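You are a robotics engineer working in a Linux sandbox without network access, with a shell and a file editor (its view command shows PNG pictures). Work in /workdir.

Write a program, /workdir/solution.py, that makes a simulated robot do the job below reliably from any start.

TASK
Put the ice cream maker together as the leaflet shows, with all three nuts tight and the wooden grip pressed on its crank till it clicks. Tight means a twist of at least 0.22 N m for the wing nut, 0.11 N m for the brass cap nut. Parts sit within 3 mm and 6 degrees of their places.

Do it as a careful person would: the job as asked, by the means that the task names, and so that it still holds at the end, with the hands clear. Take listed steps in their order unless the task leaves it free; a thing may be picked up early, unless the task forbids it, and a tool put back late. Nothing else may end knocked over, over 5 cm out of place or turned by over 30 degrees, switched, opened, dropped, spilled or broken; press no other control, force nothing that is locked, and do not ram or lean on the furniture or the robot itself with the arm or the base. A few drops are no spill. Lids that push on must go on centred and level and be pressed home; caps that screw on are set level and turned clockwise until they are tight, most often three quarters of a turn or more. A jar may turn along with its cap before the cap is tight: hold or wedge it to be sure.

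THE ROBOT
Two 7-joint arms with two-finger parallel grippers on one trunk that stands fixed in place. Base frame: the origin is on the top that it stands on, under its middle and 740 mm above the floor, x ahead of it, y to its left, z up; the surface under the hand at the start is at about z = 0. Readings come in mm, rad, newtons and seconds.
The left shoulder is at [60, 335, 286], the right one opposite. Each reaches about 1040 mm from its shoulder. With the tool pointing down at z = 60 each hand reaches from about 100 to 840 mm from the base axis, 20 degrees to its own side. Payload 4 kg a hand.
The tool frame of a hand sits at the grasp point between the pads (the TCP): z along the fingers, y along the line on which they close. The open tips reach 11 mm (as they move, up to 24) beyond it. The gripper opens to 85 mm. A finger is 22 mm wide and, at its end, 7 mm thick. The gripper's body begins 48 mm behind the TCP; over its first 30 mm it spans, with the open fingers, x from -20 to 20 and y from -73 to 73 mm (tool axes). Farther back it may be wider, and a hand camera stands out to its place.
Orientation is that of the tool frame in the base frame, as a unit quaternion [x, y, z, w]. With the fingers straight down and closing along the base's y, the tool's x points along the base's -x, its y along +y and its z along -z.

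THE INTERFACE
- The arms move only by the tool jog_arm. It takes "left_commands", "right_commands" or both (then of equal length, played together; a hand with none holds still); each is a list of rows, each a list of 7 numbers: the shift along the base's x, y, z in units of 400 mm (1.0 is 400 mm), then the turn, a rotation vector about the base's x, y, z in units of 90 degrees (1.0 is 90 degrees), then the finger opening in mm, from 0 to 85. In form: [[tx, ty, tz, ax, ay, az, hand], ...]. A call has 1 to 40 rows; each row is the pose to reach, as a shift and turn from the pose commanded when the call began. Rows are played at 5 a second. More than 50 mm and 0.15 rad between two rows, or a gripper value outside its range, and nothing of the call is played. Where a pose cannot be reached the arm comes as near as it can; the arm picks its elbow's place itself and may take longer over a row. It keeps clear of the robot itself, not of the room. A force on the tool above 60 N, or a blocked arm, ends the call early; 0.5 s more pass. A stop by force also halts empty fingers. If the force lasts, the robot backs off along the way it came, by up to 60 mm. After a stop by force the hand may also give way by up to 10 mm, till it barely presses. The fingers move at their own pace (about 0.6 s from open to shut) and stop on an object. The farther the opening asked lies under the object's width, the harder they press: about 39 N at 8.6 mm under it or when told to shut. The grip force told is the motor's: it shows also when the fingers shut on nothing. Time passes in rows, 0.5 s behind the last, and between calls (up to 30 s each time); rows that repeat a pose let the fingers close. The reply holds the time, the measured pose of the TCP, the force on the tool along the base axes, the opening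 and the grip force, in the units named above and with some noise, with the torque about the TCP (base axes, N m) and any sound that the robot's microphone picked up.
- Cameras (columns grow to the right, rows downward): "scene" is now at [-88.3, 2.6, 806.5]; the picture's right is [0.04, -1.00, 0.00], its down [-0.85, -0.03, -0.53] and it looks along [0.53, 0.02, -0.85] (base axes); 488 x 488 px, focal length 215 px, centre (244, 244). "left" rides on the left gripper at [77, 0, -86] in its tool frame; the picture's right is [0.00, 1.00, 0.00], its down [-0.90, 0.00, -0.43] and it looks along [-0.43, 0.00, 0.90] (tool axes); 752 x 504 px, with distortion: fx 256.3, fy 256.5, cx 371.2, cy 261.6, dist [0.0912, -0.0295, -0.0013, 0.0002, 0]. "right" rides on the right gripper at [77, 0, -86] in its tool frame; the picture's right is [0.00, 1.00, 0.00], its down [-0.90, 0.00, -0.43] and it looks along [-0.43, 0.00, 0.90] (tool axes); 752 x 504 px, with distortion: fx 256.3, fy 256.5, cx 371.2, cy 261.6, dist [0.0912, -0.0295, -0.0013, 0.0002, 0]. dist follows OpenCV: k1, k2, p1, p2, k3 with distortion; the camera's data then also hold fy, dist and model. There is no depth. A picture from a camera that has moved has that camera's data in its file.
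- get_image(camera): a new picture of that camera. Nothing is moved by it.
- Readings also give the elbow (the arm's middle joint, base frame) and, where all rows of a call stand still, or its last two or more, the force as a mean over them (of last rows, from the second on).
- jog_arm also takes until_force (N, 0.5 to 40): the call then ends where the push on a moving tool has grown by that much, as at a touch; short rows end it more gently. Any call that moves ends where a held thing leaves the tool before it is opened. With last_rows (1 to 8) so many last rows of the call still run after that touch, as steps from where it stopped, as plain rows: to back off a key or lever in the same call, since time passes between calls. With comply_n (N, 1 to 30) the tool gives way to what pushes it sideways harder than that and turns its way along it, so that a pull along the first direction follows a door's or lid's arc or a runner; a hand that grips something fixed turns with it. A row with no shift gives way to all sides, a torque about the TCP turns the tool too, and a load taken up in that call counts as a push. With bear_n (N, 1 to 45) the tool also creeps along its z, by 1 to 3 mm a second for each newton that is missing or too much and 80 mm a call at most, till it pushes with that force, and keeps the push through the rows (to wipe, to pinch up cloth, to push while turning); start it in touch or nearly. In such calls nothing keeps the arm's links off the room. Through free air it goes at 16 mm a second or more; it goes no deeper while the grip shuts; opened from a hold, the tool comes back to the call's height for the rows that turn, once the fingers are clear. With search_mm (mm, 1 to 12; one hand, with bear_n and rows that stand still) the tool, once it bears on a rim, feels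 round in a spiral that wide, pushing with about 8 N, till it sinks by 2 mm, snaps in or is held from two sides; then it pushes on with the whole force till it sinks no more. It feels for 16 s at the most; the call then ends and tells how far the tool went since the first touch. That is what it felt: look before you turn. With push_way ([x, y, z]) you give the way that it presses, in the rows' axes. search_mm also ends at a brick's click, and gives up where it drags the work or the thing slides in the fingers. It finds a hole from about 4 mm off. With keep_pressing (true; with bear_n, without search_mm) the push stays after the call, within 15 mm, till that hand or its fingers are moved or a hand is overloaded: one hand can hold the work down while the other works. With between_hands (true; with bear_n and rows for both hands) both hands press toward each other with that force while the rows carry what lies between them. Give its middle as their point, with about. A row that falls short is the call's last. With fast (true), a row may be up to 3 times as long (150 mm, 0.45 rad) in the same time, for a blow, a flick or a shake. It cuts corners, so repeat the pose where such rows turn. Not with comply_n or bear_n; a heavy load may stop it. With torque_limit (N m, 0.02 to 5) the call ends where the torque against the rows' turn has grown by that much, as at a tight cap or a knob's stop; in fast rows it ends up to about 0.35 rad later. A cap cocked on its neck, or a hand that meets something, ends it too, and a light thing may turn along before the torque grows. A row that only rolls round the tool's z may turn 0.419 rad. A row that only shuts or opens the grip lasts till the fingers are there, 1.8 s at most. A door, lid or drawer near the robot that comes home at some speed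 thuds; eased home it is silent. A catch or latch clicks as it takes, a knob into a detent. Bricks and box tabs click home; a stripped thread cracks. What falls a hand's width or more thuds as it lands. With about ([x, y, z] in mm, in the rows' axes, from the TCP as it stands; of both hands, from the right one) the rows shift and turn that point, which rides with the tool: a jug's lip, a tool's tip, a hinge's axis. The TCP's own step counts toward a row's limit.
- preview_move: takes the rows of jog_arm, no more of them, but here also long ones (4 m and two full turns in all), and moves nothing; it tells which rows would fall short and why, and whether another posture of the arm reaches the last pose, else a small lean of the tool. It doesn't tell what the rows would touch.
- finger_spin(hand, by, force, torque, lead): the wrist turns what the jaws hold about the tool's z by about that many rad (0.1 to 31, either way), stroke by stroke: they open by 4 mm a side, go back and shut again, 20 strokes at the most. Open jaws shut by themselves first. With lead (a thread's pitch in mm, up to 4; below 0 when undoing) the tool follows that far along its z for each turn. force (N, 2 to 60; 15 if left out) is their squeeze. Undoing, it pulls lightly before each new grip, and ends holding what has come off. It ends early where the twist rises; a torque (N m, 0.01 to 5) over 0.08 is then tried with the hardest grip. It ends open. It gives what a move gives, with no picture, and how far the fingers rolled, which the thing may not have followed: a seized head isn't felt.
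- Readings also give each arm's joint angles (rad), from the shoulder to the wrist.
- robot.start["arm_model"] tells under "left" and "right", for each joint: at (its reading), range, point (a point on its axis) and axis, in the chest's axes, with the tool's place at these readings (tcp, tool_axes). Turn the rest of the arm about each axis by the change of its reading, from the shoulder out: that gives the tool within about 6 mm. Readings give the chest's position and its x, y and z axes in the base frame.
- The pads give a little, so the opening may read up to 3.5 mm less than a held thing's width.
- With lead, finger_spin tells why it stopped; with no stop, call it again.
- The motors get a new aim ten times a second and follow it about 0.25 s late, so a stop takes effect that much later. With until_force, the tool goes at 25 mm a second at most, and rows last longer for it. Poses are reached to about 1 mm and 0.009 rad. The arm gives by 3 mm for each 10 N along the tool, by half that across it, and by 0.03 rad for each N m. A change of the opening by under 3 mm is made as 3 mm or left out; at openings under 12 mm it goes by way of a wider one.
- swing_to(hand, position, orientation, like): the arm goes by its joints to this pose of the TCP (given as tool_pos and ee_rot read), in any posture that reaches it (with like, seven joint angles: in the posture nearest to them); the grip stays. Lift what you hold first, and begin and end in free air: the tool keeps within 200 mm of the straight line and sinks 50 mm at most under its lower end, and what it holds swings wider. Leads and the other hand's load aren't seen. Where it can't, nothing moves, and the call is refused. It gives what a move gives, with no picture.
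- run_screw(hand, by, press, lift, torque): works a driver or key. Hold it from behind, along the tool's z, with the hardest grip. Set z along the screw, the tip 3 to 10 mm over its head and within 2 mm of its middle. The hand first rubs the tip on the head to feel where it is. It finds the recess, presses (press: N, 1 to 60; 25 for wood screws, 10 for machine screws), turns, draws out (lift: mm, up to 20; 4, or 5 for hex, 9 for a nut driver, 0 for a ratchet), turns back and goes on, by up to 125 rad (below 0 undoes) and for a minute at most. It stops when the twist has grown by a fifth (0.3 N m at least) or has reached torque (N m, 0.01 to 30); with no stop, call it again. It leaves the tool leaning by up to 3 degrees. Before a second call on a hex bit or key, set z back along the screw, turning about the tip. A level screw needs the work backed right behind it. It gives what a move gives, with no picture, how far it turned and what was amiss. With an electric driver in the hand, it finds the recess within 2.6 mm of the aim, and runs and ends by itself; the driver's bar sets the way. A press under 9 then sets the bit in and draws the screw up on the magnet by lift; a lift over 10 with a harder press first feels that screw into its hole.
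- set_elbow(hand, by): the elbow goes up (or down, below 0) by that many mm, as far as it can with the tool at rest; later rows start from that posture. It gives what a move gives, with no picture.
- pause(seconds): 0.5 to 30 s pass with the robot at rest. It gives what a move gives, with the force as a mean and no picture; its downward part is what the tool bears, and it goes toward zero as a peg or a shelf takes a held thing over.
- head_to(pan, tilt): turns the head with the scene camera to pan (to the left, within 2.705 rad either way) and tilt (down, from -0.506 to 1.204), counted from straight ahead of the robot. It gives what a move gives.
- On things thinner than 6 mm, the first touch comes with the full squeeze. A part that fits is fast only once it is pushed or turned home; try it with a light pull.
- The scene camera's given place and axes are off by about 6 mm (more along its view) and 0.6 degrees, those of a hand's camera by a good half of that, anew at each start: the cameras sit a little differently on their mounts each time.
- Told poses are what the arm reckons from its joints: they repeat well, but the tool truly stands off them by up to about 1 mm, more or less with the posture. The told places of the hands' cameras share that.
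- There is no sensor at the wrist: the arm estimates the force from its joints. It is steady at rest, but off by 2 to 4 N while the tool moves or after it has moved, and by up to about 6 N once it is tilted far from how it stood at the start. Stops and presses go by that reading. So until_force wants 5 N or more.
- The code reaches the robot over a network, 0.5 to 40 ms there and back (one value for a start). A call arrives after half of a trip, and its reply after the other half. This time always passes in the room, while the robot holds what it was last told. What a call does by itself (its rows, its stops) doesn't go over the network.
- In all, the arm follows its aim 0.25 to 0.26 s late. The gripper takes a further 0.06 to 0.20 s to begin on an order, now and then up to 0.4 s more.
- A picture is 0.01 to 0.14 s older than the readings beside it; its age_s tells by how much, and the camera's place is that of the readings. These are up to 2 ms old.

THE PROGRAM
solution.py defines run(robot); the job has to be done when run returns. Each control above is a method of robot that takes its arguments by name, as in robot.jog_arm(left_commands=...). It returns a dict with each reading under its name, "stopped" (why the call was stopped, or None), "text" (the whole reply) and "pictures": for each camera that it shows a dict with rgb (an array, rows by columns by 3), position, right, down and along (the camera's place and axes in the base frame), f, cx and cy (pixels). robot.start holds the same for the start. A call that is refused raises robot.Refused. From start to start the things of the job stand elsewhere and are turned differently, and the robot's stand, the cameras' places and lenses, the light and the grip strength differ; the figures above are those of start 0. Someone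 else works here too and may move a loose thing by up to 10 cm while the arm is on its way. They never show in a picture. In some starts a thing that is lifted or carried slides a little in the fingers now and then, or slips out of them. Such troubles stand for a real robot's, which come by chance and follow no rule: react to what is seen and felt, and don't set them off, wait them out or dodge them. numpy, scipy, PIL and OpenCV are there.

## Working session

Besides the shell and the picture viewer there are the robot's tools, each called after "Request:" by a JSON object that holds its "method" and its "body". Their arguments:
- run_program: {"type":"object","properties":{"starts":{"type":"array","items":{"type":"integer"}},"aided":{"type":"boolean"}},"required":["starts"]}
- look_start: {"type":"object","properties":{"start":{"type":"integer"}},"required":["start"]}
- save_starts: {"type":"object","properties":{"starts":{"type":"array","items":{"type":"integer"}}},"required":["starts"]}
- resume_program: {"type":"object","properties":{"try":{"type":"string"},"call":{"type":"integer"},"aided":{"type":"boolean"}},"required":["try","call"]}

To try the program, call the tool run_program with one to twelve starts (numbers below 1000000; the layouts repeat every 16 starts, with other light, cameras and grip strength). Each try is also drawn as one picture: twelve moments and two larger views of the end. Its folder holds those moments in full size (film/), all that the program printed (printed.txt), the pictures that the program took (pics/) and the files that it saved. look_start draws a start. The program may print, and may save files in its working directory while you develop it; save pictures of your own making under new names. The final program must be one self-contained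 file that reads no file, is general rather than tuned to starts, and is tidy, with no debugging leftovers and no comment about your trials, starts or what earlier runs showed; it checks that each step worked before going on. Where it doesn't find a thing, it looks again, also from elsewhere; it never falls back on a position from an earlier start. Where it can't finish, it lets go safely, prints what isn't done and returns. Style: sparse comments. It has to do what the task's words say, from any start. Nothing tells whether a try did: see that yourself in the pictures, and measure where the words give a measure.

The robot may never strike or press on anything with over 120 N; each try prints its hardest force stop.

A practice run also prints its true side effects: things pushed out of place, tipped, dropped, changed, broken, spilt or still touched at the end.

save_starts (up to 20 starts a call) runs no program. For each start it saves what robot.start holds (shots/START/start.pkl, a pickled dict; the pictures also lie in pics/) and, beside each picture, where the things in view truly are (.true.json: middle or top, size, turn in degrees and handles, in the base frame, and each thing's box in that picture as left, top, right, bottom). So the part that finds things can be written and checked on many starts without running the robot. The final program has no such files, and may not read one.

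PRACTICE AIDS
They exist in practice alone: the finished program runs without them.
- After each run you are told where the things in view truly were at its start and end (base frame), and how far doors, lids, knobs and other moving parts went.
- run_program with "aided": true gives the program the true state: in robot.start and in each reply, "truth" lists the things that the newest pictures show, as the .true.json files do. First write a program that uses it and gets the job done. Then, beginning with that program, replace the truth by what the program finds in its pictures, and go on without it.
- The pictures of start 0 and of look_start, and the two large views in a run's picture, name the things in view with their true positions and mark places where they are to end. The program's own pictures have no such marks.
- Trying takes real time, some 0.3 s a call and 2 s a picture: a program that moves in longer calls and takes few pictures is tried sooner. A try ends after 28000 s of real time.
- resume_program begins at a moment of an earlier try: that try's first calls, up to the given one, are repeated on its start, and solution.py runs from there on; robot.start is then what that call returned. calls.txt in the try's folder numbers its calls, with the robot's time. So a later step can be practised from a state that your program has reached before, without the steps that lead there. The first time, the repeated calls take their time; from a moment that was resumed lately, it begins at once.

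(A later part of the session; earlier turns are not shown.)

```bash
cd /workdir && cat src/g_hand.py src/j_carry.py
```

```text
# ---------------------------------------------------------------- moving a hand

STAND_OFF = 65.0


def back(T, distance):
    return shifted(T, -distance * T[:3, 2])


def up(T, height):
    return shifted(T, height * EZ)


def along_line(A, B, step, turn_step=0.14):
    """Poses from just after A up to B."""
    shift, rotvec = B[:3, 3] - A[:3, 3], rotvec_of(B @ inverse(A))
    n = int(max(norm(shift) / step, norm(rotvec) / turn_step)) + 1
    return [moved_by(A, np.r_[shift, rotvec] * k / n) for k in range(1, n + 1)]


def carried(balls, tools):
    """The balls at each of these poses, as places and radii."""
    tools = np.reshape(tools, (-1, 4, 4))
    X = balls[:, :3] @ tools[:, :3, :3].transpose(0, 2, 1) + tools[:, None, :3, 3]
    return X, np.tile(balls[:, 3], (len(tools), 1))


class Hand:
    """One arm with its gripper and camera."""

    def __init__(self, cell, side):
        self.cell, self.side = cell, side
        start = cell.reply
        self.arm = Arm(start["arm_model"][side], start["chest position"])
        self.told_mount = inverse(self.tool) @ told_camera(start["pictures"][side])
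        self.mount, self.tint = self.told_mount, USUAL_TINT
        self.opening = self.release_opening = 85.0
        self.held, self.hold, self.pinch, self.sure = None, None, None, True
        self.outward = 1 if side == "left" else -1
        self.home = self.arm.postures(tool_down([300, 470 * self.outward, 420], 0.5 * self.outward))[0][0]

    def reading(self, name):
        return np.array(self.cell.reply[f"{self.side}_{name}"], float)

    @property
    def tool(self):
        return pose(self.reading("tool_pos"), Rotation.from_quat(self.reading("ee_rot")).as_matrix())

    @property
    def q(self):
        return self.reading("joint angles")

    @property
    def roll_room(self):
        """How far the wrist can still turn clockwise."""
        return self.arm.high[6] - self.q[6] * self.arm.sign[6]

    @property
    def width(self):
        return float(self.reading("width"))

    @property
    def part(self):
        return self.tool @ self.hold

    @property
    def other(self):
        return self.cell.hands[self.side == "left"]

    def view_of(self, picture):
        tool = told_camera(picture) @ inverse(self.told_mount)
        robot = [(STAND, np.eye(4)), self.other.as_obstacle(), (Shape(self.as_obstacle()[0].solids[:2]), np.eye(4))]
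        return View(picture, tool @ self.mount, tool, self.width, robot, self.tint)

    def calibrate(self, views):
        """Finds the camera's true place and hue from views with open fingers, and corrects these."""
        self.mount = finger_mount(views)
        self.tint = table_tint(views)
        return [View(v.picture, v.tool @ self.mount, v.tool, 85, v.robot, self.tint) for v in views]

    def view_from(self, T):
        """What the camera would cover with the tool at this pose."""
        return View(self.cell.robot.start["pictures"][self.side], T @ self.mount, T, self.width)

    def look(self):
        self.rows([(0 * EZ, 0 * EZ, self.opening)])
        return self.view_of(self.cell.robot.get_image(camera=self.side)["pictures"][self.side])

    # what is in the way

    def as_obstacle(self):
        tool, points = self.tool, self.arm.links(self.q[None])[0]
        rods = [rod(a, b, 47) for a, b in zip(np.r_[[self.arm.shoulder], points[1:3]], points[1:])]
        hand = [apply(tool, s) for s in gripper_shape(round(self.width)).solids + WRIST]
        return Shape(rods + hand), np.eye(4)

    def links_clear(self, q, obstacles, margin=40):
        points = self.arm.links(np.reshape(q, (-1, 7)))
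        X = points[:, :-1] + np.linspace(0, 1, 7)[:, None, None, None] * np.diff(points, axis=1)
        return is_clear(X, np.full(X.shape[:-1], 48 + margin / 2), obstacles)

    def own_balls(self):
        balls = hand_balls(2 * round(min(self.width, 84) / 2))
        return balls if self.held is None else np.r_[balls, self.held.kind.balls_at(self.hold)]

    def swing_clear(self, start, goal, obstacles, margin):
        levers = np.array([700, 700, 500, 500, 300, 300, 150])
        q = np.linspace(start, goal, int(norm((goal - start) * levers) / 30) + 2)
        tools = self.arm.forward(q)[0]
        if self.held is not None and margin > 30 and not self.over_table(tools):
            return False
        X, radius = carried(self.own_balls(), tools)
        return self.links_clear(q, obstacles, margin) and is_clear(X, radius + margin, obstacles)

    def over_table(self, tools):
        """Whether the held part keeps away from the table's edge at these poses, or at least gets no nearer."""
        middles = (np.r_[[self.tool], tools] @ self.hold)[:, :3] @ np.r_[self.held.kind.shape.middle, 1]
        depths = depth_within(self.cell.table, middles)
        return depths.min() > min(depths[0] - 10, 60)

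    def line_clear(self, A, B, obstacles, margin=0.0):
        """The margin is taken up over the first stretch of the way."""
        way = along_line(A, B, 10)
        X, radius = carried(self.own_balls(), way)
        return is_clear(X, radius + np.minimum(np.arange(len(way)) * 2.5, margin)[:, None], obstacles)

    def exits(self, q, obstacles, margin, line_margin):
        """Postures in free air to which a straight move leads from q, the nearest first."""
        tool = self.arm.tool_at(q)
        for height in (0, 50, 110, 170, 220, 270):
            for aside in (0 * EZ, *ring(0.4 * height, 0, 8), *ring(height, 0, 8)) if height else (0 * EZ,):
                end = self.arm.towards(q, shifted(tool, height * EZ + aside), 60.0) if height else q
                if self.swing_clear(end, end, obstacles, margin):
                    if self.line_clear(tool, self.arm.tool_at(end), obstacles, line_margin):
                        yield end
                        break

    def route(self, start, goal):
        """The lowest postures to swing through, from one straight out of the start to one straight before the goal."""
        def heights(pair):
            return sorted((round(self.arm.tool_at(q)[2, 3]) for q in pair), reverse=True)

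        obstacles = [*self.cell.obstacles(), self.other.as_obstacle()]
        for margin, line_margin in ((40, 10), (30, 10), (20, 0), (20, -5), (10, -5)):
            first, last = (list(self.exits(q, obstacles, margin, line_margin)) for q in (start, goal))
            for pair in sorted(itertools.product(first, last), key=heights):
                if self.swing_clear(*pair, obstacles, margin):
                    return pair
            for via in self.detours(first[-1], last[-1]) if first and last else ():
                if self.swing_clear(via, via, obstacles, margin):
                    halves = [next((q for q in found if self.swing_clear(q, via, obstacles, margin)), None)
                              for found in (first, last)]
                    if all(q is not None for q in halves):
                        return halves[0], via, halves[1]
        raise Trouble(f"no free way for the {self.side} arm")

    def detours(self, start, goal):
        """Postures to pass through: the parked one, then ones ever farther from the direct way."""
        chance = np.random.default_rng(0)
        q = start + (goal - start) * chance.random((400, 7)) + chance.normal(0, 0.4, (400, 7))
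        q = q[(self.arm.room(q).min(1) > 0.1) & (q[:, 3] > 0.3) & (self.arm.links(q)[:, 1:, 2].min(1) > 300)]
        return [self.home, *q[np.argsort(norm(q - start) + norm(q - goal))[:80]]]

    def posture_for(self, T, obstacles, onward=(), margin=40):
        """A posture at the pose from which each run of poses in onward can be followed.

        Gives the postures at the pose and at the ends of the runs, or None.
        """
        options, cost = self.arm.postures(T)
        cost = cost + 0.1 * norm((options - self.q)[:, :6])
        for q in options[np.argsort(cost)[:5]]:
            found = [q]
            for run in onward:
                found.append(q)
                for U in run:
                    found[-1] = None if found[-1] is None else self.arm.follow(found[-1], U)
                if found[-1] is None:
                    break
            else:
                if self.links_clear(found, obstacles, margin):
                    return found
        return None

    def glides(self, q, corners, obstacles):
        """Whether the arm gets from q through these poses in straight moves, well within its joints' ranges."""
        passed = [q]
        for corner in corners:
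            for T in along_line(self.arm.tool_at(passed[-1]), corner, 40, 0.2):
                passed.append(self.arm.follow(passed[-1], T))
                if passed[-1] is None or abs(passed[-1][5]) < 0.3 or self.arm.room(passed[-1]).min() < 0.15:
                    return False
        return self.links_clear(passed, obstacles)

    # calls to the robot

    def note(self, reply):
        self.cell.reply = reply
        self.cell.sounds += str(reply.get("heard", ""))
        return reply["stopped"]

    def rows(self, steps, **options):
        """Plays steps of (shift, rotation vector, opening), counted from where the tool is."""
        rows = [[*map(float, np.r_[shift / 400, rotvec / (np.pi / 2), opening])] for shift, rotvec, opening in steps]
        self.opening = rows[-1][6]
        return self.note(self.cell.robot.jog_arm(**{f"{self.side}_commands": rows}, **options))

    def line(self, T, step=40.0, rest=1, **options):
        """Goes straight to the pose; gives the reason if the robot stopped early."""
        return self.trace(along_line(self.tool, T, max(step, gap(self.tool, T)[0] / 36)), rest, **options)

    def trace(self, poses, rest=1, **options):
        A = self.tool
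        steps = [(U[:3, 3] - A[:3, 3], rotvec_of(U @ inverse(A)), self.opening) for U in poses]
        return self.rows(steps + steps[-1:] * rest, **options)

    def move(self, T, step=40.0, within=3.0):
        """Goes straight to the pose and makes sure that it got there."""
        for _ in range(3):
            stopped = self.line(T, step)
            far, angle = gap(self.tool, T)
            if stopped or far + 100 * angle < within:
                break
        if stopped or far + 100 * angle > 5 + 2 * within:
            raise Trouble(f"the {self.side} hand did not get there ({stopped or 'out of reach'})")

    def ease(self, T, step=5.0):
        """Goes straight to a pose close to other things, and stops at a touch."""
        if self.line(T, step, until_force=10):
            raise Trouble(f"the {self.side} hand met something")

    def jaws(self, opening):
        if self.held is not None and opening > 0:
            raise Trouble(f"the {self.side} hand still holds the {self.held.kind.name}")
        if opening != self.opening:
            self.rows([(0 * EZ, 0 * EZ, np.clip(opening, 0, 85))] * 3)

    def withdraw(self, opening):
        self.jaws(opening)
        self.line(back(self.tool, STAND_OFF), step=15)

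    def roll(self, angle):
        """Turns clockwise about the tool's own axis."""
        count = int(abs(angle) / 0.35) + 1
        shares = np.r_[1:count + 1, count] / count
        self.rows([(0 * EZ, share * angle * self.tool[:3, 2], self.opening) for share in shares])

    def press(self, force):
        return self.rows([(0 * EZ, 0 * EZ, self.opening)] * 8, bear_n=force, push_way=[0, 0, -1])

    def spin(self, **options):
        """Screws clockwise; gives how far the fingers rolled and whether the twist stopped them."""
        stopped = self.note(self.cell.robot.finger_spin(hand=self.side, **options))
        self.opening = self.width
        if stopped and "twist" not in stopped and "too hard" not in stopped:
            raise Trouble(f"the {self.side} hand could not turn on ({stopped})")
        return abs(self.cell.reply["fingers rolled"]), bool(stopped)

    def swing(self, q, splits=4):
        """Goes by the joints, in legs short enough to keep close to a straight line."""
        tools = self.arm.forward(np.linspace(self.q, q, 9))[0]
        places = tools[:, :3, 3]
        straight = (norm(places - np.linspace(places[0], places[-1], 9)).max() < 130
                    and places[:, 2].min() > places[[0, -1], 2].min() - 25)
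        if straight:
            try:
                stopped = self.note(self.cell.robot.swing_to(
                    hand=self.side, position=places[-1].tolist(), like=q.tolist(),
                    orientation=Rotation.from_matrix(tools[-1, :3, :3]).as_quat().tolist()))
            except self.cell.robot.Refused:
                stopped = "nothing moved"
            if not stopped:
                return
            if "nothing moved" not in stopped:
                raise Trouble(f"the {self.side} arm did not get there ({stopped})")
        if splits == 0:
            return self.move(tools[-1], within=12)
        self.swing((self.q + q) / 2, splits - 1)
        self.swing(q, splits - 1)

    def travel(self, q):
        """Goes to the posture: a short way in a straight line, else out into free air, by the joints, and in."""
        obstacles, goal = [*self.cell.obstacles(), self.other.as_obstacle()], self.arm.tool_at(q)
        if norm(q - self.q) < 0.6 and self.line_clear(self.tool, goal, obstacles, 10):
            return self.move(goal, within=6)
        path = self.route(self.q, q)
        if norm(path[0] - self.q) > 0.01:
            self.move(self.arm.tool_at(path[0]), within=12)
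        for posture in path[1:]:
            self.swing(posture)
        if norm(path[-1] - q) > 0.01:
            self.move(goal, within=6)

    def reach(self, T):
        """Travels to the pose if a posture reaches it."""
        obstacles = [*self.cell.obstacles(), self.other.as_obstacle()]
        found = self.posture_for(T, obstacles)
        if found is None or not is_clear(*carried(self.own_balls(), T), obstacles):
            return False
        self.travel(found[0])
        return True

    def park(self):
        if np.abs(self.q - self.home).max() > 0.2:
            self.travel(self.home)


def is_clear(X, radius, obstacles, margin=0.0):
    """Whether the balls keep off the table and off the obstacles, each a shape with its pose."""
    X, radius = X.reshape(-1, 3), radius.ravel()
    if len(X) == 0 or np.any(X[:, 2] < radius):
        return len(X) == 0
    low, high = X.min(0) - radius.max() - margin, X.max(0) + radius.max() + margin
    for shape, T in obstacles:
        corners = apply(T, shape.points)
        if np.all((corners.min(0) < high) & (corners.max(0) > low)):
            if shape.meets(apply(inverse(T), X), radius + margin):
                return False
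    return True


# ---------------------------------------------------------------- taking and carrying parts

def fit_in_fingers(shape, T, view, pinch, place, variance, swing):
    """Fits a held thing, which can slide, swing and roll between the pads; gives support and pose.

    The pinch is expected at place in the tool frame, with that variance.
    """
    hold = inverse(view.tool) @ T
    ways, scale = axes(EY, hold[:3, 2] + 1e-3 * EZ), np.linalg.inv(np.linalg.cholesky(variance))

    def prior(U):
        H = inverse(view.tool) @ U
        return np.r_[scale @ (apply(H, pinch.point) - place),
                     rotvec_of(H @ inverse(hold)) @ ways / [swing / 2, 0.02, swing]]

    T = refine(shape, T, [view], prior)
    return support(shape, T, [view]), T


class Carrier(Planner):
    """Takes parts, checks how they sit in the fingers, and puts them down."""

    def pick(self, thing, plan, views):
        """Takes the thing and lifts it; tells whether it is in the fingers."""
        kind, hand, grasp, pinch = thing.kind, plan.hand, plan.grasp, plan.pinch
        way = self.access(hand, thing, thing.T, grasp, pinch.width)
        hand.other.park()
        hand.jaws(way.opening)
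        hand.travel(way.behind)
        for _ in range(3):
            hand.jaws(way.opening)
            view, others = hand.look(), self.occluders(thing)
            self.notice(view, thing)
            if support(kind.shape, pinpoint(kind, thing.T, [view], others), [view], others) < PLAIN:
                views = self.study(thing, [*views, view])
            if not views:
                return False
            thing.T = pinpoint(kind, thing.T, [view], others)
            way = self.access(hand, thing, thing.T, grasp, pinch.width)
            far, angle = gap(back(way.tool, STAND_OFF), hand.tool) if way else (np.inf, 0)
            if far > 30 or angle > 0.3:
                return False
            if far < 7 and way.opening == hand.opening:
                break
            hand.move(back(way.tool, STAND_OFF))
        hand.move(back(way.tool, 25), within=1.5)
        hand.release_opening = way.opening
        touched = not self.close_in(hand, thing, view) or hand.line(thing.T @ grasp, step=3, rest=2, until_force=8)
        if not touched:
            hand.jaws(0)
        if touched or not pinch.width - 4.5 < max(hand.width, 0.1) < pinch.width + 3 or hand.width < 1:
            self.let_go(hand)
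            return False
        hold = inverse(hand.tool) @ thing.T
        across = hold[:3, :3] @ pinch.way
        hold = turned(hold, np.cross(across, EY * np.sign(across[1])), apply(hold, pinch.point))
        hand.held, hand.hold, hand.pinch = thing, shifted(hold, -apply(hold, pinch.point) * EY), pinch
        thing.T = None
        self.lift(hand, way.lift)
        self.check_hold(hand)
        return True

    def lift(self, hand, way):
        """Raises the held part; near the table's edge it is first carried inwards, low down."""
        depths = -(self.table[:, :2] @ hand.part[:2, 3] + self.table[:, 2])
        inward = np.r_[np.minimum(depths - 130, 0) @ self.table[:, :2], 0]
        low, obstacles = shifted(hand.tool, 0.45 * way), [*self.obstacles(), hand.other.as_obstacle()]
        for share in (1, 0.7, 0.4) if norm(inward) > 20 else ():
            T = shifted(hand.tool, way + share * inward)
            q = hand.arm.follow(hand.q, T)
            if q is not None and hand.line_clear(low, T, obstacles, 10) and hand.links_clear(q, obstacles):
                hand.line(low, step=12)
                return hand.line(T, step=15)
        return hand.line(shifted(hand.tool, way), step=12)

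    def close_in(self, hand, thing, before):
        """A last look at a small thing, for far out the arm's own reckoning of height is a little off."""
        kind, T, others = thing.kind, thing.T, self.occluders(thing)
        if kind.radius > 60:
            return True
        view = hand.look()
        free = refine(kind.shape, T, [before, view], near(T, np.array([5, 5, 2]), np.array([0.004, 0.004, 0.1])), others)
        thing.T = pinpoint(kind, free if free[2, 3] < T[2, 3] else T, [view], others)
        return support(kind.shape, thing.T, [view], others) > 0.7 * support(kind.shape, T, [before], others)

    def let_go(self, hand):
        if hand.held is not None:
            hand.held.T, hand.held = hand.part, None
        hand.withdraw(hand.release_opening)

    def feel_hold(self, hand):
        if hand.width < max(1, hand.pinch.width - 8):
            name, hand.held = hand.held.kind.name, None
            raise Trouble(f"the {name} slipped out of the fingers")

    def check_hold(self, hand):
        """Measures how the part sits in the fingers; gives the picture."""
        view = hand.look()
        kind, pinch = hand.held.kind, hand.pinch
        self.feel_hold(hand)
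        T, place = view.tool @ hand.hold, apply(hand.hold, pinch.point)
        firm, steady = np.diag([1.0, 0.25, 0.02]), min(kind.radius / 1000, 0.05)
        shifts = grid(np.arange(-10, 10.1), [0], np.arange(-8, 14.1)) @ view.tool[:3, :3].T
        angles = np.arange(-0.7, 0.7, np.clip(3 / kind.radius, 2 * DEG, 4 * DEG))
        fits = []
        for roll in (0, 0.15, -0.15, 0.3, -0.3) if kind.folds else (0,):
            starts = [turned(T @ upright(0, roll), angle * view.tool[:3, 1], apply(T, pinch.point)) for angle in angles]
            slid = sorted((slide(kind.shape, start, [view], shifts) for start in starts), key=lambda item: -item[0])
            for _, start in slid[:4]:
                there = apply(inverse(view.tool) @ start, pinch.point)
                fits.append(fit_in_fingers(kind.shape, start, view, pinch, there, np.diag([16, 0.25, 16]), 0.4))
            score, free = max(fits, key=lambda item: item[0])
            if score > 0.82:
                break
        # A shift along the line of sight hardly shows: likeliest is none, then a slide down or out of the fingers.
        downward = view.tool[2, :3] * [1, 0, 1]
        sliding = firm / 3 + 16 * (np.outer(downward, downward) + np.outer(EZ, EZ))
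        unturned = shifted(T, apply(free, pinch.point) - apply(T, pinch.point))
        for start, variance, bonus in ((T, firm, 0.09), (unturned, sliding, 0.05), (free, sliding, 0.02)):
            score, fit = fit_in_fingers(kind.shape, start, view, pinch, place, variance, steady)
            if start is not T or norm(apply(fit, pinch.point) - apply(T, pinch.point)) < 1.4:
                fits.append((score + bonus, fit))
        slides = np.array([apply(inverse(view.tool) @ fit, pinch.point) for _, fit in fits]) - place
        doubts = 0.003 * norm(slides) + 0.012 * np.maximum(-slides[:, 2] - 2, 0)
        score, fit = fits[np.argmax([score for score, _ in fits] - doubts)]
        hand.hold, hand.sure = inverse(view.tool) @ kind.twin(fit, T), score > 0.67
        return view

    def bring(self, hand, goals, rise=None):
        """Carries the held thing to above the handiest of the goals; gives that goal."""
        thing, grasp, width = hand.held, inverse(hand.hold), hand.pinch.width
        costs = awkwardness(hand, thing.kind, goals, grasp[None], np.array([width]))[:, 0]
        costs = np.minimum(costs, 30) + (rise is None) * np.arange(len(goals)) ** 0.2
        options = [(np.inf, None, None, None)]
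        for j in np.argsort(costs):
            if costs[j] >= options[0][0]:
                break
            way = self.access(hand, thing, goals[j], grasp, width, rise)
            if way:
                corners = None if rise else self.low_way(hand, thing, grasp, width, hand.q, way)
                options.append((costs[j] + way.cost + DETOUR * (not rise and not corners), goals[j], way, corners))
                options.sort(key=lambda option: option[0])
        _, goal, way, corners = options[0]
        if way is None:
            raise Trouble(f"no way to bring the {thing.kind.name} there")
        hand.release_opening = way.opening
        for T in corners or ():
            hand.move(T, step=20, within=6)
        if not corners:
            hand.travel(way.above)
        return goal

    def set_down(self, hand, goals):
        def clearing(goal):
            """The goal, raised where the finger tips would stand out below the part."""
            X, radius = carried(hand_balls(round(hand.pinch.width)), goal @ inverse(hand.hold))
            return up(goal, np.clip(hand.held.kind.lowest(goal) + 0.05 - np.min(X[..., 2] - radius), 0, 15))

        goal = self.bring(hand, np.array([clearing(goal) for goal in goals]))
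        self.check_hold(hand)
        tool = goal @ inverse(hand.hold)
        hand.move(up(tool, 45))
        if not hand.line(up(tool, 10), step=5, until_force=8):
            hand.line(up(tool, -0.8), step=1.5, rest=2, until_force=6)
        self.let_go(hand)

    def make_room(self, thing, moved):
        """Pushes the thing into the open, or else carries off a neighbour that has not been moved yet."""
        push = self.push_plan(thing)
        if push:
            hand, posture, start, end = push
            hand.other.park()
            hand.jaws(0)
            hand.travel(posture)
            hand.move(back(start, 25), within=1.5)
            if not hand.line(start, step=3, until_force=8):
                hand.line(end, step=4, until_force=10)
                thing.T = shifted(thing.T, (hand.tool - start)[:3, 3] * [0.85, 0.85, 0])
            hand.line(shifted(hand.tool, 5 * unit((start - end)[:3, 3])), step=5)
            hand.withdraw(0)
            return
        beside = [t for t in self.about(thing, *moved) if t.kind in SEATS and not t.built_in
                  and norm(t.middle - thing.middle) < t.kind.radius + thing.kind.radius + 70]
        if not beside:
            raise Trouble(f"no way to take hold of the {thing.kind.name}")
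        moved.append(min(beside, key=lambda t: norm(t.middle - thing.middle)))
        self.fetch(moved[-1], [thing, *moved])

    def fetch(self, thing, moved=None):
        """Gets the part into a hand, held so that it can go to its seat.

        When room is being made, moved lists the parts concerned, and this one only goes to a free spot.
        """
        aside, moved = moved is not None, moved or []
        for attempt in range(8):
            views = self.examine(thing)
            plan = self.plan(thing, 3 + 0.5 * attempt, aside)
            if plan is None:
                self.make_room(thing, moved)
                continue
            thing.failed_grasps.append((plan.hand, plan.grasp))
            if self.pick(thing, plan, views):
                if plan.goals is not None:
                    self.set_down(plan.hand, plan.goals)
                    thing.failed_grasps.pop()
                if plan.goals is None or aside:
                    return plan.hand
        raise Trouble(f"the {thing.kind.name} is not to be had")
```

```bash
cd /workdir && cat src/h_cell.py; grep -n "THREADS\|SEATS" -A8 src/e_parts.py | head -60; cat dev/lg.sh dev/sum.sh
```

```text
# ---------------------------------------------------------------- keeping track of things

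SURVEY = {"right": [(400, -200, 0.3, -10), (610, -220, 0.6, -3)],
          "left": [(560, 80, 0.7, -10), (330, 150, 0.7, -10), (220, 120, 3.0, -10)]}
UNSEEN = Shape([box(-200, 1100, -900, 900, 0, 270)])
SEEN, PLAIN = 0.5, 0.72


class Thing:
    """T is its pose while it lies about or sits in the machine, and None while it is held or lost."""

    def __init__(self, kind):
        self.kind, self.T, self.built_in = kind, None, False
        self.failed_grasps, self.false_places = [], []

    @property
    def middle(self):
        return apply(self.T, self.kind.shape.middle)


class Cell:
    """The robot and what it knows of the table."""

    def __init__(self, robot):
        self.robot, self.reply, self.sounds = robot, robot.start, ""
        self.hands = [Hand(self, side) for side in HANDS]
        self.table, self.calibrated = None, False
        self.survey_turns = itertools.cycle((0, 1.3, -0.6, 0.6, -1.3))
        self.things = [Thing(kind) for kind in (
            pail_kind, leaflet_kind, can_kind, lid_kind, frame_kind, *board_kinds, crank_kind, dasher_kind,
            cap_kind, grip_kind, wing_kind, wing_kind)]
        (self.pail, self.leaflet, self.can, self.lid, self.frame, *self.boards, self.crank, self.dasher,
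         self.cap, self.grip) = self.things[:-2]
        self.wing_nuts = self.things[-2:]

    def about(self, *without):
        return [t for t in self.things if t.T is not None and t not in without]

    def obstacles(self, *without):
        found = [(t.kind.bulk, t.T) for t in self.about(*without)] + [(STAND, np.eye(4)), (KEEP_OUT, np.eye(4))]
        return found + [(UNSEEN, np.eye(4))] * (self.pail.T is None or self.leaflet.T is None)

    def occluders(self, *without):
        found = [(t.kind.bulk, t.T) for t in self.about(*without, *self.boards)]
        return found + [(h.held.kind.shape, h.part) for h in self.hands if h.held not in (None, *without)]

    def shift(self, thing, T):
        """Notes a new pose; what is built in goes along with the pail."""
        if thing.T is not None:
            T = thing.kind.twin(T, thing.T)
            for part in self.about() if thing is self.pail else ():
                if part.built_in:
                    part.T = T @ inverse(thing.T) @ part.T
        thing.T = T

    def seek(self, thing, views, around=None):
        """Searches the views for the thing, all over the table or near a place."""
        kind = thing.kind
        step = 8 if kind.radius > 150 else 4 if around is None or kind.radius > 45 else 2.5
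        low, high = (-60, -800), (980, 620)
        if around is not None:
            low, high = around[:2] - 130 - kind.radius, around[:2] + 130 + kind.radius
        inside = [t for t in self.things if t.built_in and thing is self.pail]
        known = [(Shape(t.kind.shape.solids[1:]) if t in self.boards and thing not in self.boards else t.kind.shape, t.T)
                 for t in self.about(thing, *inside)]
        others = self.occluders(thing, *inside)
        scan = Scan(views, low, high, step, known, self.table)
        for place in thing.false_places if around is None else ():
            scan.allowed &= (norm((scan.places - place)[:, :2]) > 35).reshape(scan.size)
        score, T = search(kind, scan, others, wide=around is None)
        if thing.T is not None:
            same = fitted(kind, thing.T, best_views(kind, thing.T, views, others), others)
            score, T = same if same[0] + 0.15 * (around is None) > score else (score, T)
        if score < 0.45 and (score < 0.3 or support(kind.shape, T, views, others) < 0.65):
            return 0.0
        self.shift(thing, T)
        return score

    def seek_boards(self, views):
        """The boards differ only in their rests: the better match of the two is taken first."""
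        found = []
        for board in self.boards:
            found.append((self.seek(board, views), board.T))
            board.T = None
        first = int(found[1][0] > found[0][0])
        self.boards[first].T = found[first][1]
        self.seek(self.boards[1 - first], views)

    def overview(self, turn_by):
        """Pictures of the whole table from both hands and from the head."""
        views = []
        for hand in self.hands[::-1]:
            hand.other.park()
            hand.jaws(85)
            own = []
            for x, y, yaw, lean in SURVEY[hand.side]:
                if any(hand.reach(tool_down([x, y, z], yaw + turn_by, lean * DEG)) for z in (335, 365)):
                    own.append(hand.look())
            hand.park()
            own.append(hand.look())
            views += own if self.calibrated else hand.calibrate(own)
        self.calibrated = True
        self.reply = self.robot.head_to(pan=0.0, tilt=1.05)
        picture = self.robot.get_image(camera="scene")["pictures"]["scene"]
        robot = [(STAND, np.eye(4))] + [hand.as_obstacle() for hand in self.hands]
        scene = View(picture, told_camera(picture), robot=robot)
        scene.tint = table_tint([scene])
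        return views, scene

    def survey(self, wanted):
        """Finds all that lies about, and looks again from elsewhere while a wanted thing is missing."""
        for turn_by in itertools.islice(self.survey_turns, 3):
            views, scene = self.overview(turn_by)
            if self.table is None:
                self.table = find_table([*views, scene])
            for thing in self.things:
                if thing.T is not None and not thing.built_in and not self.follow(thing, views):
                    self.seek(thing, views)
                elif thing in self.boards and all(board.T is None for board in self.boards):
                    self.seek_boards([*views, scene])
                elif thing.T is None:
                    self.seek(thing, [*views, scene] if thing.kind.radius > 150 else views)
            missing = [t for t in wanted if t.T is None]
            if not missing:
                return views
            missing[0].false_places.clear()
        raise Lost(f"the {missing[0].kind.name} is not to be found")

    def follow(self, thing, views):
        """Corrects the thing's pose if the views show it about where it was."""
        kind = thing.kind
        others = self.occluders(thing)
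        views = best_views(kind, thing.T, views, others)
        if not views:
            return False
        T = slide(kind.shape, thing.T, views, spread(8, 1.5), others)[1]
        score, T = max((fitted(kind, start, views, others) for start in (thing.T, T)), key=lambda fit: fit[0])
        if score > SEEN:
            self.shift(thing, T)
            return True
        return False

    def floors(self, X, inset=0.0):
        """The height of the table, board or rest under each point."""
        heights = np.zeros(len(X))
        for board in set(self.about()) & set(self.boards):
            local = apply(inverse(board.T), X)[:, :2]
            for low, high in board.kind.shape.bounds[1:]:
                over = np.all((local > low[:2] + inset) & (local < high[:2] - inset), 1)
                heights = np.maximum(heights, over * high[2])
        return heights

    def settle(self, thing, views):
        """Refits the thing as it would rest on what is under it."""
        kind, T, others = thing.kind, thing.T, self.occluders(thing)
        rests = [(T[:3, :3] @ kind.likes(rest, T[2, :3]), 0.025 * rank)
                 for rank, some in enumerate(kind.rests) for rest in some]
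        starts = [(turned(T, unit(np.cross(rest, EZ)) * between(rest, EZ), thing.middle), handicap)
                  for rest, handicap in rests if between(rest, EZ) < 600 * DEG / kind.radius]
        sight = thing.middle - views[-1].eye
        fits = [(0.0, T)]
        for (start, handicap), floor in itertools.product(
                [*starts, (T, 0.03 if kind.radius > 18 else 0.1)], np.unique(self.floors(apply(T, kind.skin)))):
            drop = floor - kind.lowest(start)
            if abs(drop) < 9:
                fit = pinpoint(kind, shifted(start, sight * drop / sight[2]), views, others)
                fit = up(fit, floor - kind.lowest(fit))
                X = apply(fit, kind.skin)
                sunk = np.max(self.floors(X, 4) - X[:, 2]) > 2.5
                fits.append((likeness(kind, fit, views, others) - handicap - 0.15 * sunk, fit))
        self.shift(thing, max(fits, key=lambda fit: fit[0])[1])

    def notice(self, view, *without):
        """Catches up with loose things that are in plain view and no longer where they were."""
        for thing in self.about(*without, self.leaflet, *self.boards):
            if thing.built_in or norm(thing.middle - view.eye) > 400:
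                continue
            others = self.occluders(thing)
            plain = view.shows(apply(thing.T, thing.kind.skin[::4]), others).mean() > 0.75
            if plain and likeness(thing.kind, thing.T, [view], others) < 0.2 and not self.follow(thing, [view]):
                self.seek(thing, [view], thing.middle)

    def viewpoints(self, thing):
        """Poses from which a hand camera sees the thing, with their hands, the best first."""
        X = apply(thing.T, thing.kind.skin[::len(thing.kind.skin) // 30])
        distance = 140 + 1.3 * thing.kind.radius
        options = []
        empty = [hand for hand in self.hands if hand.held is None]
        for hand, yaw, lean, far in itertools.product(empty, np.arange(12) * 30 * DEG, (-10, 10, 30), (1, 1.5)):
            T = tool_down(0, yaw, lean * DEG)
            camera = T @ hand.mount
            T = shifted(T, thing.middle - apply(camera, far * distance * unit([0, -0.18, 1])))
            cost = hand.arm.postures(T, np.array([-0.5, 0, 0.5]))[1]
            if len(cost):
                eye = apply(T, hand.mount[:3, 3])
                hidden = np.any([shape.hides(apply(inverse(U), X), apply(inverse(U), eye))
                                 for shape, U in [(STAND, np.eye(4)), *self.occluders(thing)]], 0).mean()
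                options.append((cost[0] + 6 * hidden + 2 * far + gap(T, hand.tool)[0] / 600, hand, T))
        return [option[1:] for option in sorted(options, key=lambda option: option[0])]

    def look_at(self, thing, views=()):
        """A close view of the thing from a direction that the given views do not have."""
        for hand, T in self.viewpoints(thing):
            sight = thing.middle - apply(T, hand.mount[:3, 3])
            if all(between(sight, thing.middle - v.eye) > 25 * DEG for v in views):
                if is_clear(*carried(hand_balls(84) + [0, 0, 0, 12], T), self.obstacles()):
                    hand.other.park()
                    if hand.reach(T):
                        hand.jaws(85)
                        return hand.look()
        if len(views) > 1:
            return self.look_at(thing, views[1:])
        raise Trouble(f"no place from which to see the {thing.kind.name}")

    def study(self, thing, views):
        """Takes the thing's pose from the newest close views; gives those that still hold."""
        kind, newest = thing.kind, views[-1:]
        self.notice(newest[0], thing)
        for some in (views[-3:], newest):
            if (self.follow(thing, some) if kind.radius > 45 else self.seek(thing, some, thing.middle)):
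                self.settle(thing, some)
                if support(kind.shape, thing.T, newest, self.occluders(thing)) > SEEN:
                    return some
        if not self.seek(thing, newest, thing.middle):
            return []
        self.settle(thing, newest)
        return newest

    def examine(self, thing):
        """Looks closely from two sides; gives the views."""
        views, taken = [], []
        for _ in range(6):
            if thing.T is None:
                self.survey([thing])
            taken.append(self.look_at(thing, taken[-3:]))
            views = self.study(thing, views + taken[-1:])
            if len(views) > 1:
                return views
            if not views and thing is not self.pail:
                thing.false_places.append(thing.middle)
                thing.T = None
            elif not views:
                self.survey([thing])
        raise Lost(f"the {thing.kind.name} is not to be made out")
246:THREADS = {wing_kind: Thread(200.6, 193.0, 1.25, 30, 0.4), cap_kind: Thread(222.0, 216.0, 1.0, 15, 0.2)}
247:SEATS = {
248-    can_kind: Seat(all_ways(CAN_Z * EZ), 205, from_above(20)),
249-    dasher_kind: Seat(all_ways(FOOT_Z * EZ, 4, CRANK_YAW), 200,
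250-                      from_above(65, lambda grasp, pinch: grasp[2, 0] < 0.01)),
251-    lid_kind: Seat(all_ways(LID_Z * EZ), 95, from_above(10)),
252-    frame_kind: Seat(all_ways(FRAME_Z * EZ, 2), 65, from_above(20)),
253:    wing_kind: Seat(np.concatenate([all_ways([x, 0, THREADS[wing_kind].start]) for x in (STUD_X, -STUD_X)]), 35,
254-                    from_above(1, lambda grasp, pinch: pinch.way[1] == 1)),
255-    crank_kind: Seat(all_ways(CRANK_Z * EZ, 1, CRANK_YAW), 45, from_above(1, lambda grasp, pinch: pinch.point[0] == 0)),
256:    cap_kind: Seat(all_ways(THREADS[cap_kind].start * EZ), 35, from_above(1)),
257-    grip_kind: Seat(all_ways([0, PIN_X, CRANK_Z + PIN_FOOT]), 50, from_above(1, lambda grasp, pinch: pinch.point[2] > 30)),
258-}
#!/bin/sh
# lg.sh run [from_call to_call] : compact log
R=$(ls -d /workdir/runs/$1* | tail -1)
awk -v a=${2:-0} -v b=${3:-99999} '$1+0>=a && $1+0<=b' $R/log.txt | sed -e "s/(right hand): the force on the tool changed by as much as was asked.*/TOUCH/; s/(left hand): the force on the tool changed by as much as was asked.*/TOUCH/; s/{'until_force': \(.\)}/uf\1/; s/  */ /g; s/ z\[ *-*0\.0* *-*0\.0* *1\.0* *\]//; s/, 'push_way': \[0, 0, -1\]//; s/{'by.*'lead': [0-9.]*}//; s/the twist at the wrist rose to the torque asked for/TWIST/; s/'fingers rolled'/rolled/" | grep -v -E "${X:-^$}" | cut -c1-${W:-170}
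#!/bin/sh
# sum.sh run : one line per start
for r in /workdir/runs/$1_*; do echo "$(basename $r): $(grep -E '=====|END' $r/log.txt | awk '{printf "%s:%s ", ($3=="END"?"END":$4), $1} $3=="END" {print $2, $5, $7}')"; grep -E '!!!!!|Error' $r/log.txt | cut -c1-130; done
```

```bash
cd /workdir && sh dev/sum.sh 065; W=190 sh dev/lg.sh 065_start262 30 110 | head -120
```

```text
065_start256: 0:0 1:33 2:68 3:116 4:217 5:255 6:418 7:587 8:635 9:713 10:799 END:806 2117s 138 638
144  354s !!!!! TROUBLE the right hand did not get there (stopped in row 6 (right hand): the held thing left the tool; the command
065_start261: 0:0 1:33 2:117 3:166 4:212 5:252 6:397 7:572 8:618 9:699 10:836 END:855 2220s 147 595
 51  155s !!!!! TROUBLE the can slipped out of the fingers
724 1942s !!!!! TROUBLE the left hand did not get there (stopped in row 7 (left hand): the held thing left the tool; the commanded
065_start262: 0:0 1:33 2:116 3:195 4:241 5:280 END:1002 2088s 335 757
 51  157s !!!!! TROUBLE the can slipped out of the fingers
476  924s !!!!! TROUBLE the wing nut does not go in
691 1268s !!!!! TROUBLE the wing nut does not go in
840 1485s !!!!! TROUBLE the wing nut does not go in
926 1784s !!!!! TROUBLE the wing nut is not to be found
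1002 2088s !!!!! TROUBLE the wing nut is not to be found
065_start265: 0:0 1:34 2:69 3:147 4:193 5:232 6:371 7:510 8:554 9:631 10:714 END:733 1920s 123 681
065_start269: 0:0 1:33 2:69 3:111 4:158 5:197 6:333 7:510 8:551 9:660 10:748 END:766 2029s 128 700
617 1725s !!!!! TROUBLE the cap nut turns without getting tight
065_start271: 0:0 1:35 2:70 3:147 4:255 5:292 6:456 7:680 8:727 9:799 10:886 END:904 2251s 159 694
175  424s !!!!! TROUBLE the right hand did not get there (stopped in row 4 (right hand): the held thing left the tool; the command
514 1176s !!!!! TROUBLE the wing nut slipped out of the fingers
 30 124s study pail -> [1] [381.5 -28.9 0.3] z[0. 0.004 1. ] yaw 135.2 like 0.79 
 33 127s study pail -> [2] [381.6 -29.1 0.3] z[0.001 0.004 1. ] yaw 135.0 like 0.79 0.86 
 33 127s STATE s0 call 33
 33 127s ===== 1 putting the can in
 37 132s study can -> [1] [232.1 154.5 8.2] z[ 0.003 -0.002 1. ] yaw -18.0 like 0.92 
 41 143s study can -> [2] [232.9 153.9 8.1] z[ 0.001 -0.002 1. ] yaw -18.0 like 0.92 0.90 
 41 143s plan can -> [5] right cost 0.1 lean 0/-0 pinch [-34.8 -34.8 135. ] w2 at [-0. 0. 12.8] final 
 46 151s close_in can -> True low -0.1 
 47 154s jog_arm r uf8 [188.7, 132.8, 156.0] F [-0.1, 1.5, 1.6] Mz -0.02 w 22.3 
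 49 157s jog_arm r {} [188.7, 133.0, 205.8] F [-0.3, 1.6, 1.7] Mz -0.12 w 0.0 row 6 (right hand): the held thing left the tool; the commanded pose is now the measured one 
 51 157s check_hold TROUBLE the can slipped out of the fingers
 51 157s pick TROUBLE the can slipped out of the fingers
 51 157s !!!!! TROUBLE the can slipped out of the fingers
 51 157s free -> None 
 51 157s free -> None 
 55 162s study pail -> [1] [381.5 -28.7 0.1] z[ 0.001 -0.001 1. ] yaw -45.1 like 0.84 
 58 168s study pail -> [2] [381.2 -28.7 0.2] z[ 0.002 -0.001 1. ] yaw -45.0 like 0.83 0.87 
 58 168s locate pail -> True [380.8 -28.9 0.2] z[0.003 0.001 1. ] yaw -45.1 sup 0.95 like 0.87 
 58 168s find_pail -> None [380.8 -28.9 0.2] z[0.003 0.001 1. ] yaw -45.1 
 73 210s SWING [0.738, -0.028, -0.325, 1.81, 0.131, 1.461, -2.238] [1.08, -0.03, 0.0, 1.82, 0.14, 1.47, -2.26] [220. 120. 335.]
 81 237s survey -> [7] (5.4s)
 84 253s study can -> [1] [220.5 148.1 8.2] z[0.004 0.002 1. ] yaw 52.7 like 0.90 
 87 263s study can -> [2] [220. 147.8 8.3] z[0.005 0.002 1. ] yaw 52.7 like 0.91 0.91 
 87 263s plan can -> [5] right cost 0.1 lean 0/-0 pinch [-12.8 -47.6 135. ] w2 at [-0. 0. 12.8] final 
 95 283s close_in can -> True low -0.0 
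 96 285s jog_arm r uf8 [250.1, 109.4, 156.6] F [0.2, 1.0, 2.4] Mz 0.04 w 22.3 
100 289s check_hold -> . can pinch at [-0.5 0.9 13.7] axis [ 0.003 -0.01 -1. ] w 2.9 sup 0.90 
100 289s pick can -> True 
100 289s ROUTE right can [206, 426, 419, 369] 0.1s
103 297s bring -> [382.9 -28.5 15.9] z[0.001 0.001 1. ] yaw 90.1 LOW q [ 0.7 0.4 0. 1.2 -0. 1.6 0.7] 
106 300s check_hold -> . can pinch at [-0.1 0.8 15.3] axis [ 0.012 -0.01 -1. ] w 2.0 sup 0.92 
106 300s locate pail -> True [381.3 -28.6 0.1] z[-0.001 -0.001 1. ] yaw -45.1 sup 0.95 like 0.90 
106 300s find_pail -> None [381.3 -28.6 0.1] z[-0.001 -0.001 1. ] yaw -45.1 
108 312s jog_arm r {'until_force': 10} [427.4, -41.2, 186.8] F [-0.8, 1.3, -0.9] Mz -0.05 w 2.0 
```

```bash
cd /workdir && X='SWING|ROUTE|STATE' W=150 sh dev/lg.sh 065_start262 380 480; cat dev/tfeed.py
```

```text
380 820s jog_arm r uf7 [461.5, -108.6, 236.8] F [0.9, 2.1, 1.3] Mz 0.03 w 16.5 row 9 TOUCH
382 822s jog_arm r {'until_force': 10} [459.2, -108.8, 239.1] F [0.9, 0.8, 1.0] Mz -0.1 w 16.5 
386 827s jog_arm r uf7 [458.8, -109.1, 230.5] F [0.8, 2.5, 1.4] Mz 0.07 w 16.5 row 13 TOUCH
388 829s jog_arm r {'until_force': 10} [460.6, -108.2, 238.8] F [0.8, 1.8, -0.6] Mz 0.03 w 16.5 
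392 834s jog_arm r uf7 [461.0, -107.5, 237.1] F [1.2, 1.6, 0.6] Mz 0.09 w 16.5 row 7 TOUCH
395 836s check_hold -> . wing nut pinch at [ 2.3 0. 18.3] axis [ 0.032 0.003 -0.999] w 16.5 sup 0.83 
396 837s jog_arm r {'until_force': 10} [460.1, -109.4, 239.0] F [2.0, 2.3, 0.7] Mz -0.05 w 16.5 
400 842s jog_arm r uf7 [459.4, -109.3, 235.5] F [-0.4, 1.2, 2.5] Mz 0.03 w 16.5 row 7 TOUCH
402 844s jog_arm r {'until_force': 10} [459.7, -108.4, 238.7] F [0.5, 1.7, 0.8] Mz -0.21 w 16.5 
406 848s jog_arm r uf7 [459.6, -108.2, 236.5] F [1.1, 1.3, 0.4] Mz -0.02 w 16.5 row 7 TOUCH
408 850s jog_arm r {'until_force': 10} [461.0, -109.5, 239.1] F [-0.3, 2.9, 0.1] Mz -0.03 w 16.5 
410 853s jog_arm r uf7 [460.9, -110.4, 237.0] F [1.2, 1.8, 2.0] Mz -0.03 w 16.5 row 7 TOUCH
413 854s check_hold -> . wing nut pinch at [ 2.3 -0. 18.3] axis [ 0.035 0.003 -0.999] w 16.5 sup 0.81 
414 856s jog_arm r {'until_force': 10} [462.1, -108.7, 239.0] F [1.0, -0.2, 0.6] Mz -0.1 w 16.5 
418 861s jog_arm r uf7 [462.5, -109.0, 237.1] F [-0.2, 1.7, 2.8] Mz -0.07 w 16.5 row 8 TOUCH
420 863s jog_arm r {'until_force': 10} [461.4, -107.6, 238.4] F [0.5, 1.1, 0.9] Mz -0.03 w 16.5 
424 868s jog_arm r uf7 [462.2, -107.9, 237.1] F [0.6, 0.2, 2.6] Mz 0.03 w 16.5 row 8 TOUCH
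426 869s jog_arm r {'until_force': 10} [460.5, -106.6, 239.1] F [1.0, 1.1, -0.2] Mz -0.02 w 16.5 
429 873s jog_arm r uf7 [461.2, -107.3, 237.2] F [0.1, 1.8, 1.8] Mz 0.07 w 16.5 row 7 TOUCH
432 875s check_hold -> . wing nut pinch at [ 2.2 -0. 18.3] axis [ 0.039 0.005 -0.999] w 16.5 sup 0.81 
433 876s jog_arm r {'until_force': 10} [460.0, -106.3, 238.5] F [0.7, 1.6, 1.1] Mz -0.01 w 16.5 
437 880s jog_arm r uf7 [460.4, -107.1, 237.2] F [-0.5, 1.0, 1.4] Mz 0.11 w 16.5 row 7 TOUCH
439 882s jog_arm r {'until_force': 10} [458.4, -107.1, 238.4] F [1.5, 1.5, 1.0] Mz -0.04 w 16.5 
443 887s jog_arm r uf7 [458.9, -109.3, 235.0] F [0.3, 0.1, 2.4] Mz 0.09 w 16.5 row 8 TOUCH
445 889s jog_arm r {'until_force': 10} [458.4, -109.2, 238.6] F [2.2, 2.3, 1.3] Mz -0.03 w 16.5 
449 895s jog_arm r uf7 [458.4, -110.0, 230.5] F [1.4, 1.3, 1.7] Mz 0.01 w 16.5 row 14 TOUCH
452 897s check_hold -> . wing nut pinch at [ 2.3 -0.1 18.4] axis [ 0.043 0.007 -0.999] w 16.5 sup 0.82 
453 899s jog_arm r {'until_force': 10} [459.3, -110.4, 238.7] F [0.0, 2.0, 1.2] Mz 0.0 w 16.5 
455 903s jog_arm r uf7 [458.2, -110.2, 230.8] F [0.7, 2.3, 2.7] Mz 0.0 w 16.5 row 13 TOUCH
457 905s jog_arm r {'until_force': 10} [459.6, -110.3, 237.6] F [1.1, 2.6, -0.1] Mz 0.02 w 16.5 
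461 909s jog_arm r uf7 [458.7, -110.8, 236.2] F [-1.2, 3.7, 4.0] Mz 0.0 w 16.5 row 7 TOUCH
463 911s jog_arm r {'until_force': 10} [461.4, -110.3, 238.7] F [0.6, 3.2, 0.6] Mz -0.06 w 16.5 
467 916s jog_arm r uf7 [460.5, -111.4, 237.6] F [1.5, 1.9, 3.0] Mz 0.07 w 16.5 row 7 TOUCH
470 917s check_hold -> . wing nut pinch at [ 2.4 -0.1 18.4] axis [ 0.054 0.008 -0.999] w 16.5 sup 0.83 
471 919s jog_arm r {'until_force': 10} [462.8, -110.7, 238.8] F [1.7, 0.8, 1.5] Mz 0.02 w 16.5 
475 923s jog_arm r uf7 [462.8, -111.2, 237.4] F [-0.4, 1.0, 2.8] Mz 0.01 w 16.5 row 7 TOUCH
476 924s feed TROUBLE the wing nut does not go in
476 924s !!!!! TROUBLE the wing nut does not go in
476 924s free -> None 
479 926s check_hold -> . wing nut pinch at [ 2.4 -0.1 18.4] axis [ 0.063 0.011 -0.998] w 16.5 sup 0.82 
import re, glob, collections, numpy as np
D = collections.defaultdict(list)
for run in sorted(glob.glob('/workdir/runs/0[56]*_start*/log.txt')):
    step = None; stops = []
    for l in open(run):
        l = re.sub(r'\[ +', '[', re.sub(' +', ' ', l))
        m = re.search(r'===== (\d+)', l)
        if m: step = int(m[1]); stops = []
        m = re.search(r"jog_arm . \{'until_force': 7\} \[\S+ \S+ ([\d.]+)\]", l)
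        if m: stops.append((float(m[1]), 'changed by' in l))
        m = re.search(r'feed -> \[\S+ \S+ ([\d.]+) ?\].* held at \[\S+ \S+ ([\d.]+) ?\]', l)
        if m and stops:
            h = float(m[2]) - float(m[1])
            if stops[-1][1] or h < 5: D[step].append((round(h, 1), stops[-1][1], [round(z - stops[-1][0], 1) for z, _ in stops[:-1]], run.split('/')[3]))
            stops = []
        if 'TROUBLE' in l: stops = []
for k, v in sorted(D.items()):
    hs = np.array([x[0] for x in v]); print(k, 'n', len(v), 'pct', np.percentile(hs, [0, 10, 50, 90, 100]).round(1), 'no touch', sum(not x[1] for x in v), 'retries', [(x[0], x[2]) for x in v if x[2]])
```

```bash
cd /workdir && X='SWING|ROUTE|STATE' W=210 sh dev/lg.sh 065_start269 551 665
```

```text
551 1345s locate crank -> True [ 377.9 -103.7 204. ] z[0.096 0.088 0.991] yaw 42.6 sup 0.89 like 0.84 
551 1345s ===== 8 tightening the cap nut
557 1353s study cap nut -> [1] [428.5 60.7 0. ] yaw 2.5 like 0.80 
561 1359s study cap nut -> [2] [428.6 60.7 0. ] z[0. 0.001 1. ] yaw 2.5 like 0.80 0.81 (2.5s)
561 1359s plan cap nut -> [5] right cost 4.0 lean 0/0 pinch [ 0. 0. 10.] w24 at [ 0. 0. 18.] final (2.2s)
570 1373s close_in cap nut -> True low -0.0 
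571 1376s jog_arm r uf8 [428.3, 61.1, 27.9] F [2.1, 0.6, -2.7] Mz 0.16 w 44.3 
575 1380s check_hold -> . cap nut pinch at [ 0.2 0. 18. ] axis [ 0.002 0.003 -1. ] w 24.1 sup 0.86 
575 1380s pick cap nut -> True 
578 1391s bring -> [ 378.2 -103.4 222. ] yaw -137.3 LOW q [ 0.6 0.2 0. 1.7 -0. 1.2 -2.5] 
581 1392s check_hold -> . cap nut pinch at [ 0.1 0. 18. ] axis [ 0.009 0.004 -1. ] w 24.1 sup 0.88 
581 1392s locate frame -> True [ 377.4 -102.9 181.3] z[-0.002 -0. 1. ] yaw -47.3 sup 0.89 like 0.88 
581 1392s find_pail -> None [ 377.4 -102.9 0. ] yaw -47.3 
581 1392s pin_top -> . [ 377.4 -102.2 226.5] from [0. 0.8 0. ] eye [ 0.2 -1.4 144.4] 
583 1396s jog_arm r {'until_force': 10} [377.8, -101.7, 260.9] F [0.5, 0.9, -3.4] Mz 0.09 w 24.1 
587 1403s jog_arm r uf7 [378.3, -101.9, 250.2] F [0.0, 1.3, -1.6] Mz 0.13 w 24.1 row 15 TOUCH
587 1403s feed -> [ 377.4 -102.2 222. ] yaw -137.3 held at [ 378. -102.1 222.2] z[0.005 0.001 1. ] yaw -137.1 
591 1407s locate cap nut -> True [ 377.7 -102.2 222. ] yaw -137.1 sup 0.84 like 0.62 
591 1407s bracing -> [3] left [30. 75.] 
595 1410s locate cap nut -> True [ 377.5 -102.3 222. ] yaw -137.1 sup 0.87 like 0.69 
597 1414s jog_arm r uf8 [377.6, -102.1, 250.3] F [1.3, 1.3, -2.3] Mz 0.04 w 46.8 
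602 1428s locate crank -> True [ 376.4 -104.3 204. ] z[0.053 0.046 0.998] yaw 40.8 sup 0.68 like 0.55 
602 1428s locate_crank -> True 
605 1433s jog_arm l uf8 [431.7, -46.4, 233.2] F [-4.1, 1.7, 4.4] Mz 0.22 w 29.5 
609 1494s finger_spin r  [379.0, -102.3, 256.7] F [-0.4, 0.8, -2.0] Mz -0.06 w 36.7 [ 0.7 0.2 0.1 1.7 -0. 1.2 -2.5] {rolled: 12.566, 'strokes': 5}
611 1551s finger_spin r  [378.2, -101.2, 253.4] F [-1.1, 0.7, -1.4] Mz 0.14 w 35.6 [ 0.7 0.3 0.1 1.7 -0. 1.1 -2.5] {rolled: 12.566, 'strokes': 5}
613 1609s finger_spin r  [378.6, -101.0, 245.1] F [0.1, -0.2, -2.9] Mz 0.1 w 36.4 [ 0.7 0.3 0.1 1.8 -0. 1.1 -2.5] {rolled: 12.566, 'strokes': 5}
615 1667s finger_spin r  [378.5, -101.1, 242.0] F [-0.6, 0.7, -2.2] Mz 0.06 w 35.6 [ 0.8 0.3 0.2 1.8 -0. 1.1 -2.5] {rolled: 12.566, 'strokes': 5}
617 1725s finger_spin r  [378.6, -101.3, 244.1] F [0.7, 0.9, -2.5] Mz 0.08 w 36.0 [ 0.8 0.3 0.2 1.8 -0. 1.1 -2.5] {rolled: 12.566, 'strokes': 5}
617 1725s screw TROUBLE the cap nut turns without getting tight
617 1725s !!!!! TROUBLE the cap nut turns without getting tight
619 1729s free -> None 
621 1732s free -> None 
628 1760s study pail -> [1] [ 378.3 -100.9 0. ] yaw -47.3 like 0.90 
631 1766s study pail -> [2] [ 378. -100.9 0.2] z[ 0.002 -0.001 1. ] yaw -47.3 like 0.90 0.84 
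631 1766s locate frame -> True [ 378. -101.8 181.5] z[-0.001 -0.002 1. ] yaw -47.3 sup 0.86 like 0.80 
631 1766s find_pail -> None [ 378. -101.8 0. ] yaw -47.3 
631 1766s bracing -> [3] left [30. 75.] 
636 1776s locate cap nut -> True [ 379.7 -101.4 216. ] yaw -137.0 sup 0.87 like 0.64 
638 1780s jog_arm r uf8 [380.1, -101.5, 243.3] F [0.4, 0.0, -1.8] Mz 0.04 w 46.1 
643 1794s locate crank -> True [379.7 -98.8 204.1] z[-0.001 -0.002 1. ] yaw 44.5 sup 0.82 like 0.63 
643 1794s locate_crank -> True 
645 1798s jog_arm l uf8 [427.8, -42.4, 234.1] F [-3.0, 1.2, 2.4] Mz -0.02 w 30.2 
649 1818s finger_spin r  [378.7, -100.8, 242.8] F [2.0, 0.4, -2.7] Mz 0.06 w 36.4 [ 0.7 0.3 0.1 1.8 -0. 1.1 0.9] TWIST {rolled: 2.129, 'strokes': 3}
649 1818s screw cap nut -> None 
652 1832s finger_spin r  [378.4, -101.9, 242.9] F [2.4, 0.6, -2.5] Mz 0.14 w 35.3 [ 0.7 0.3 0.1 1.8 -0. 1.1 0.7] TWIST {rolled: 0.035, 'strokes': 2}
654 1844s finger_spin r  [378.7, -101.2, 242.8] F [0.1, 0.0, -2.4] Mz -0.06 w 35.3 [ 0.7 0.3 0.1 1.8 -0. 1.1 0.6] TWIST {rolled: 0.035, 'strokes': 2}
654 1844s screw cap nut -> None 
660 1851s locate cap nut -> True [ 379. -102.5 216. ] yaw 97.0 sup 0.87 like 0.63 
660 1851s ===== 9 pressing the grip on
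```

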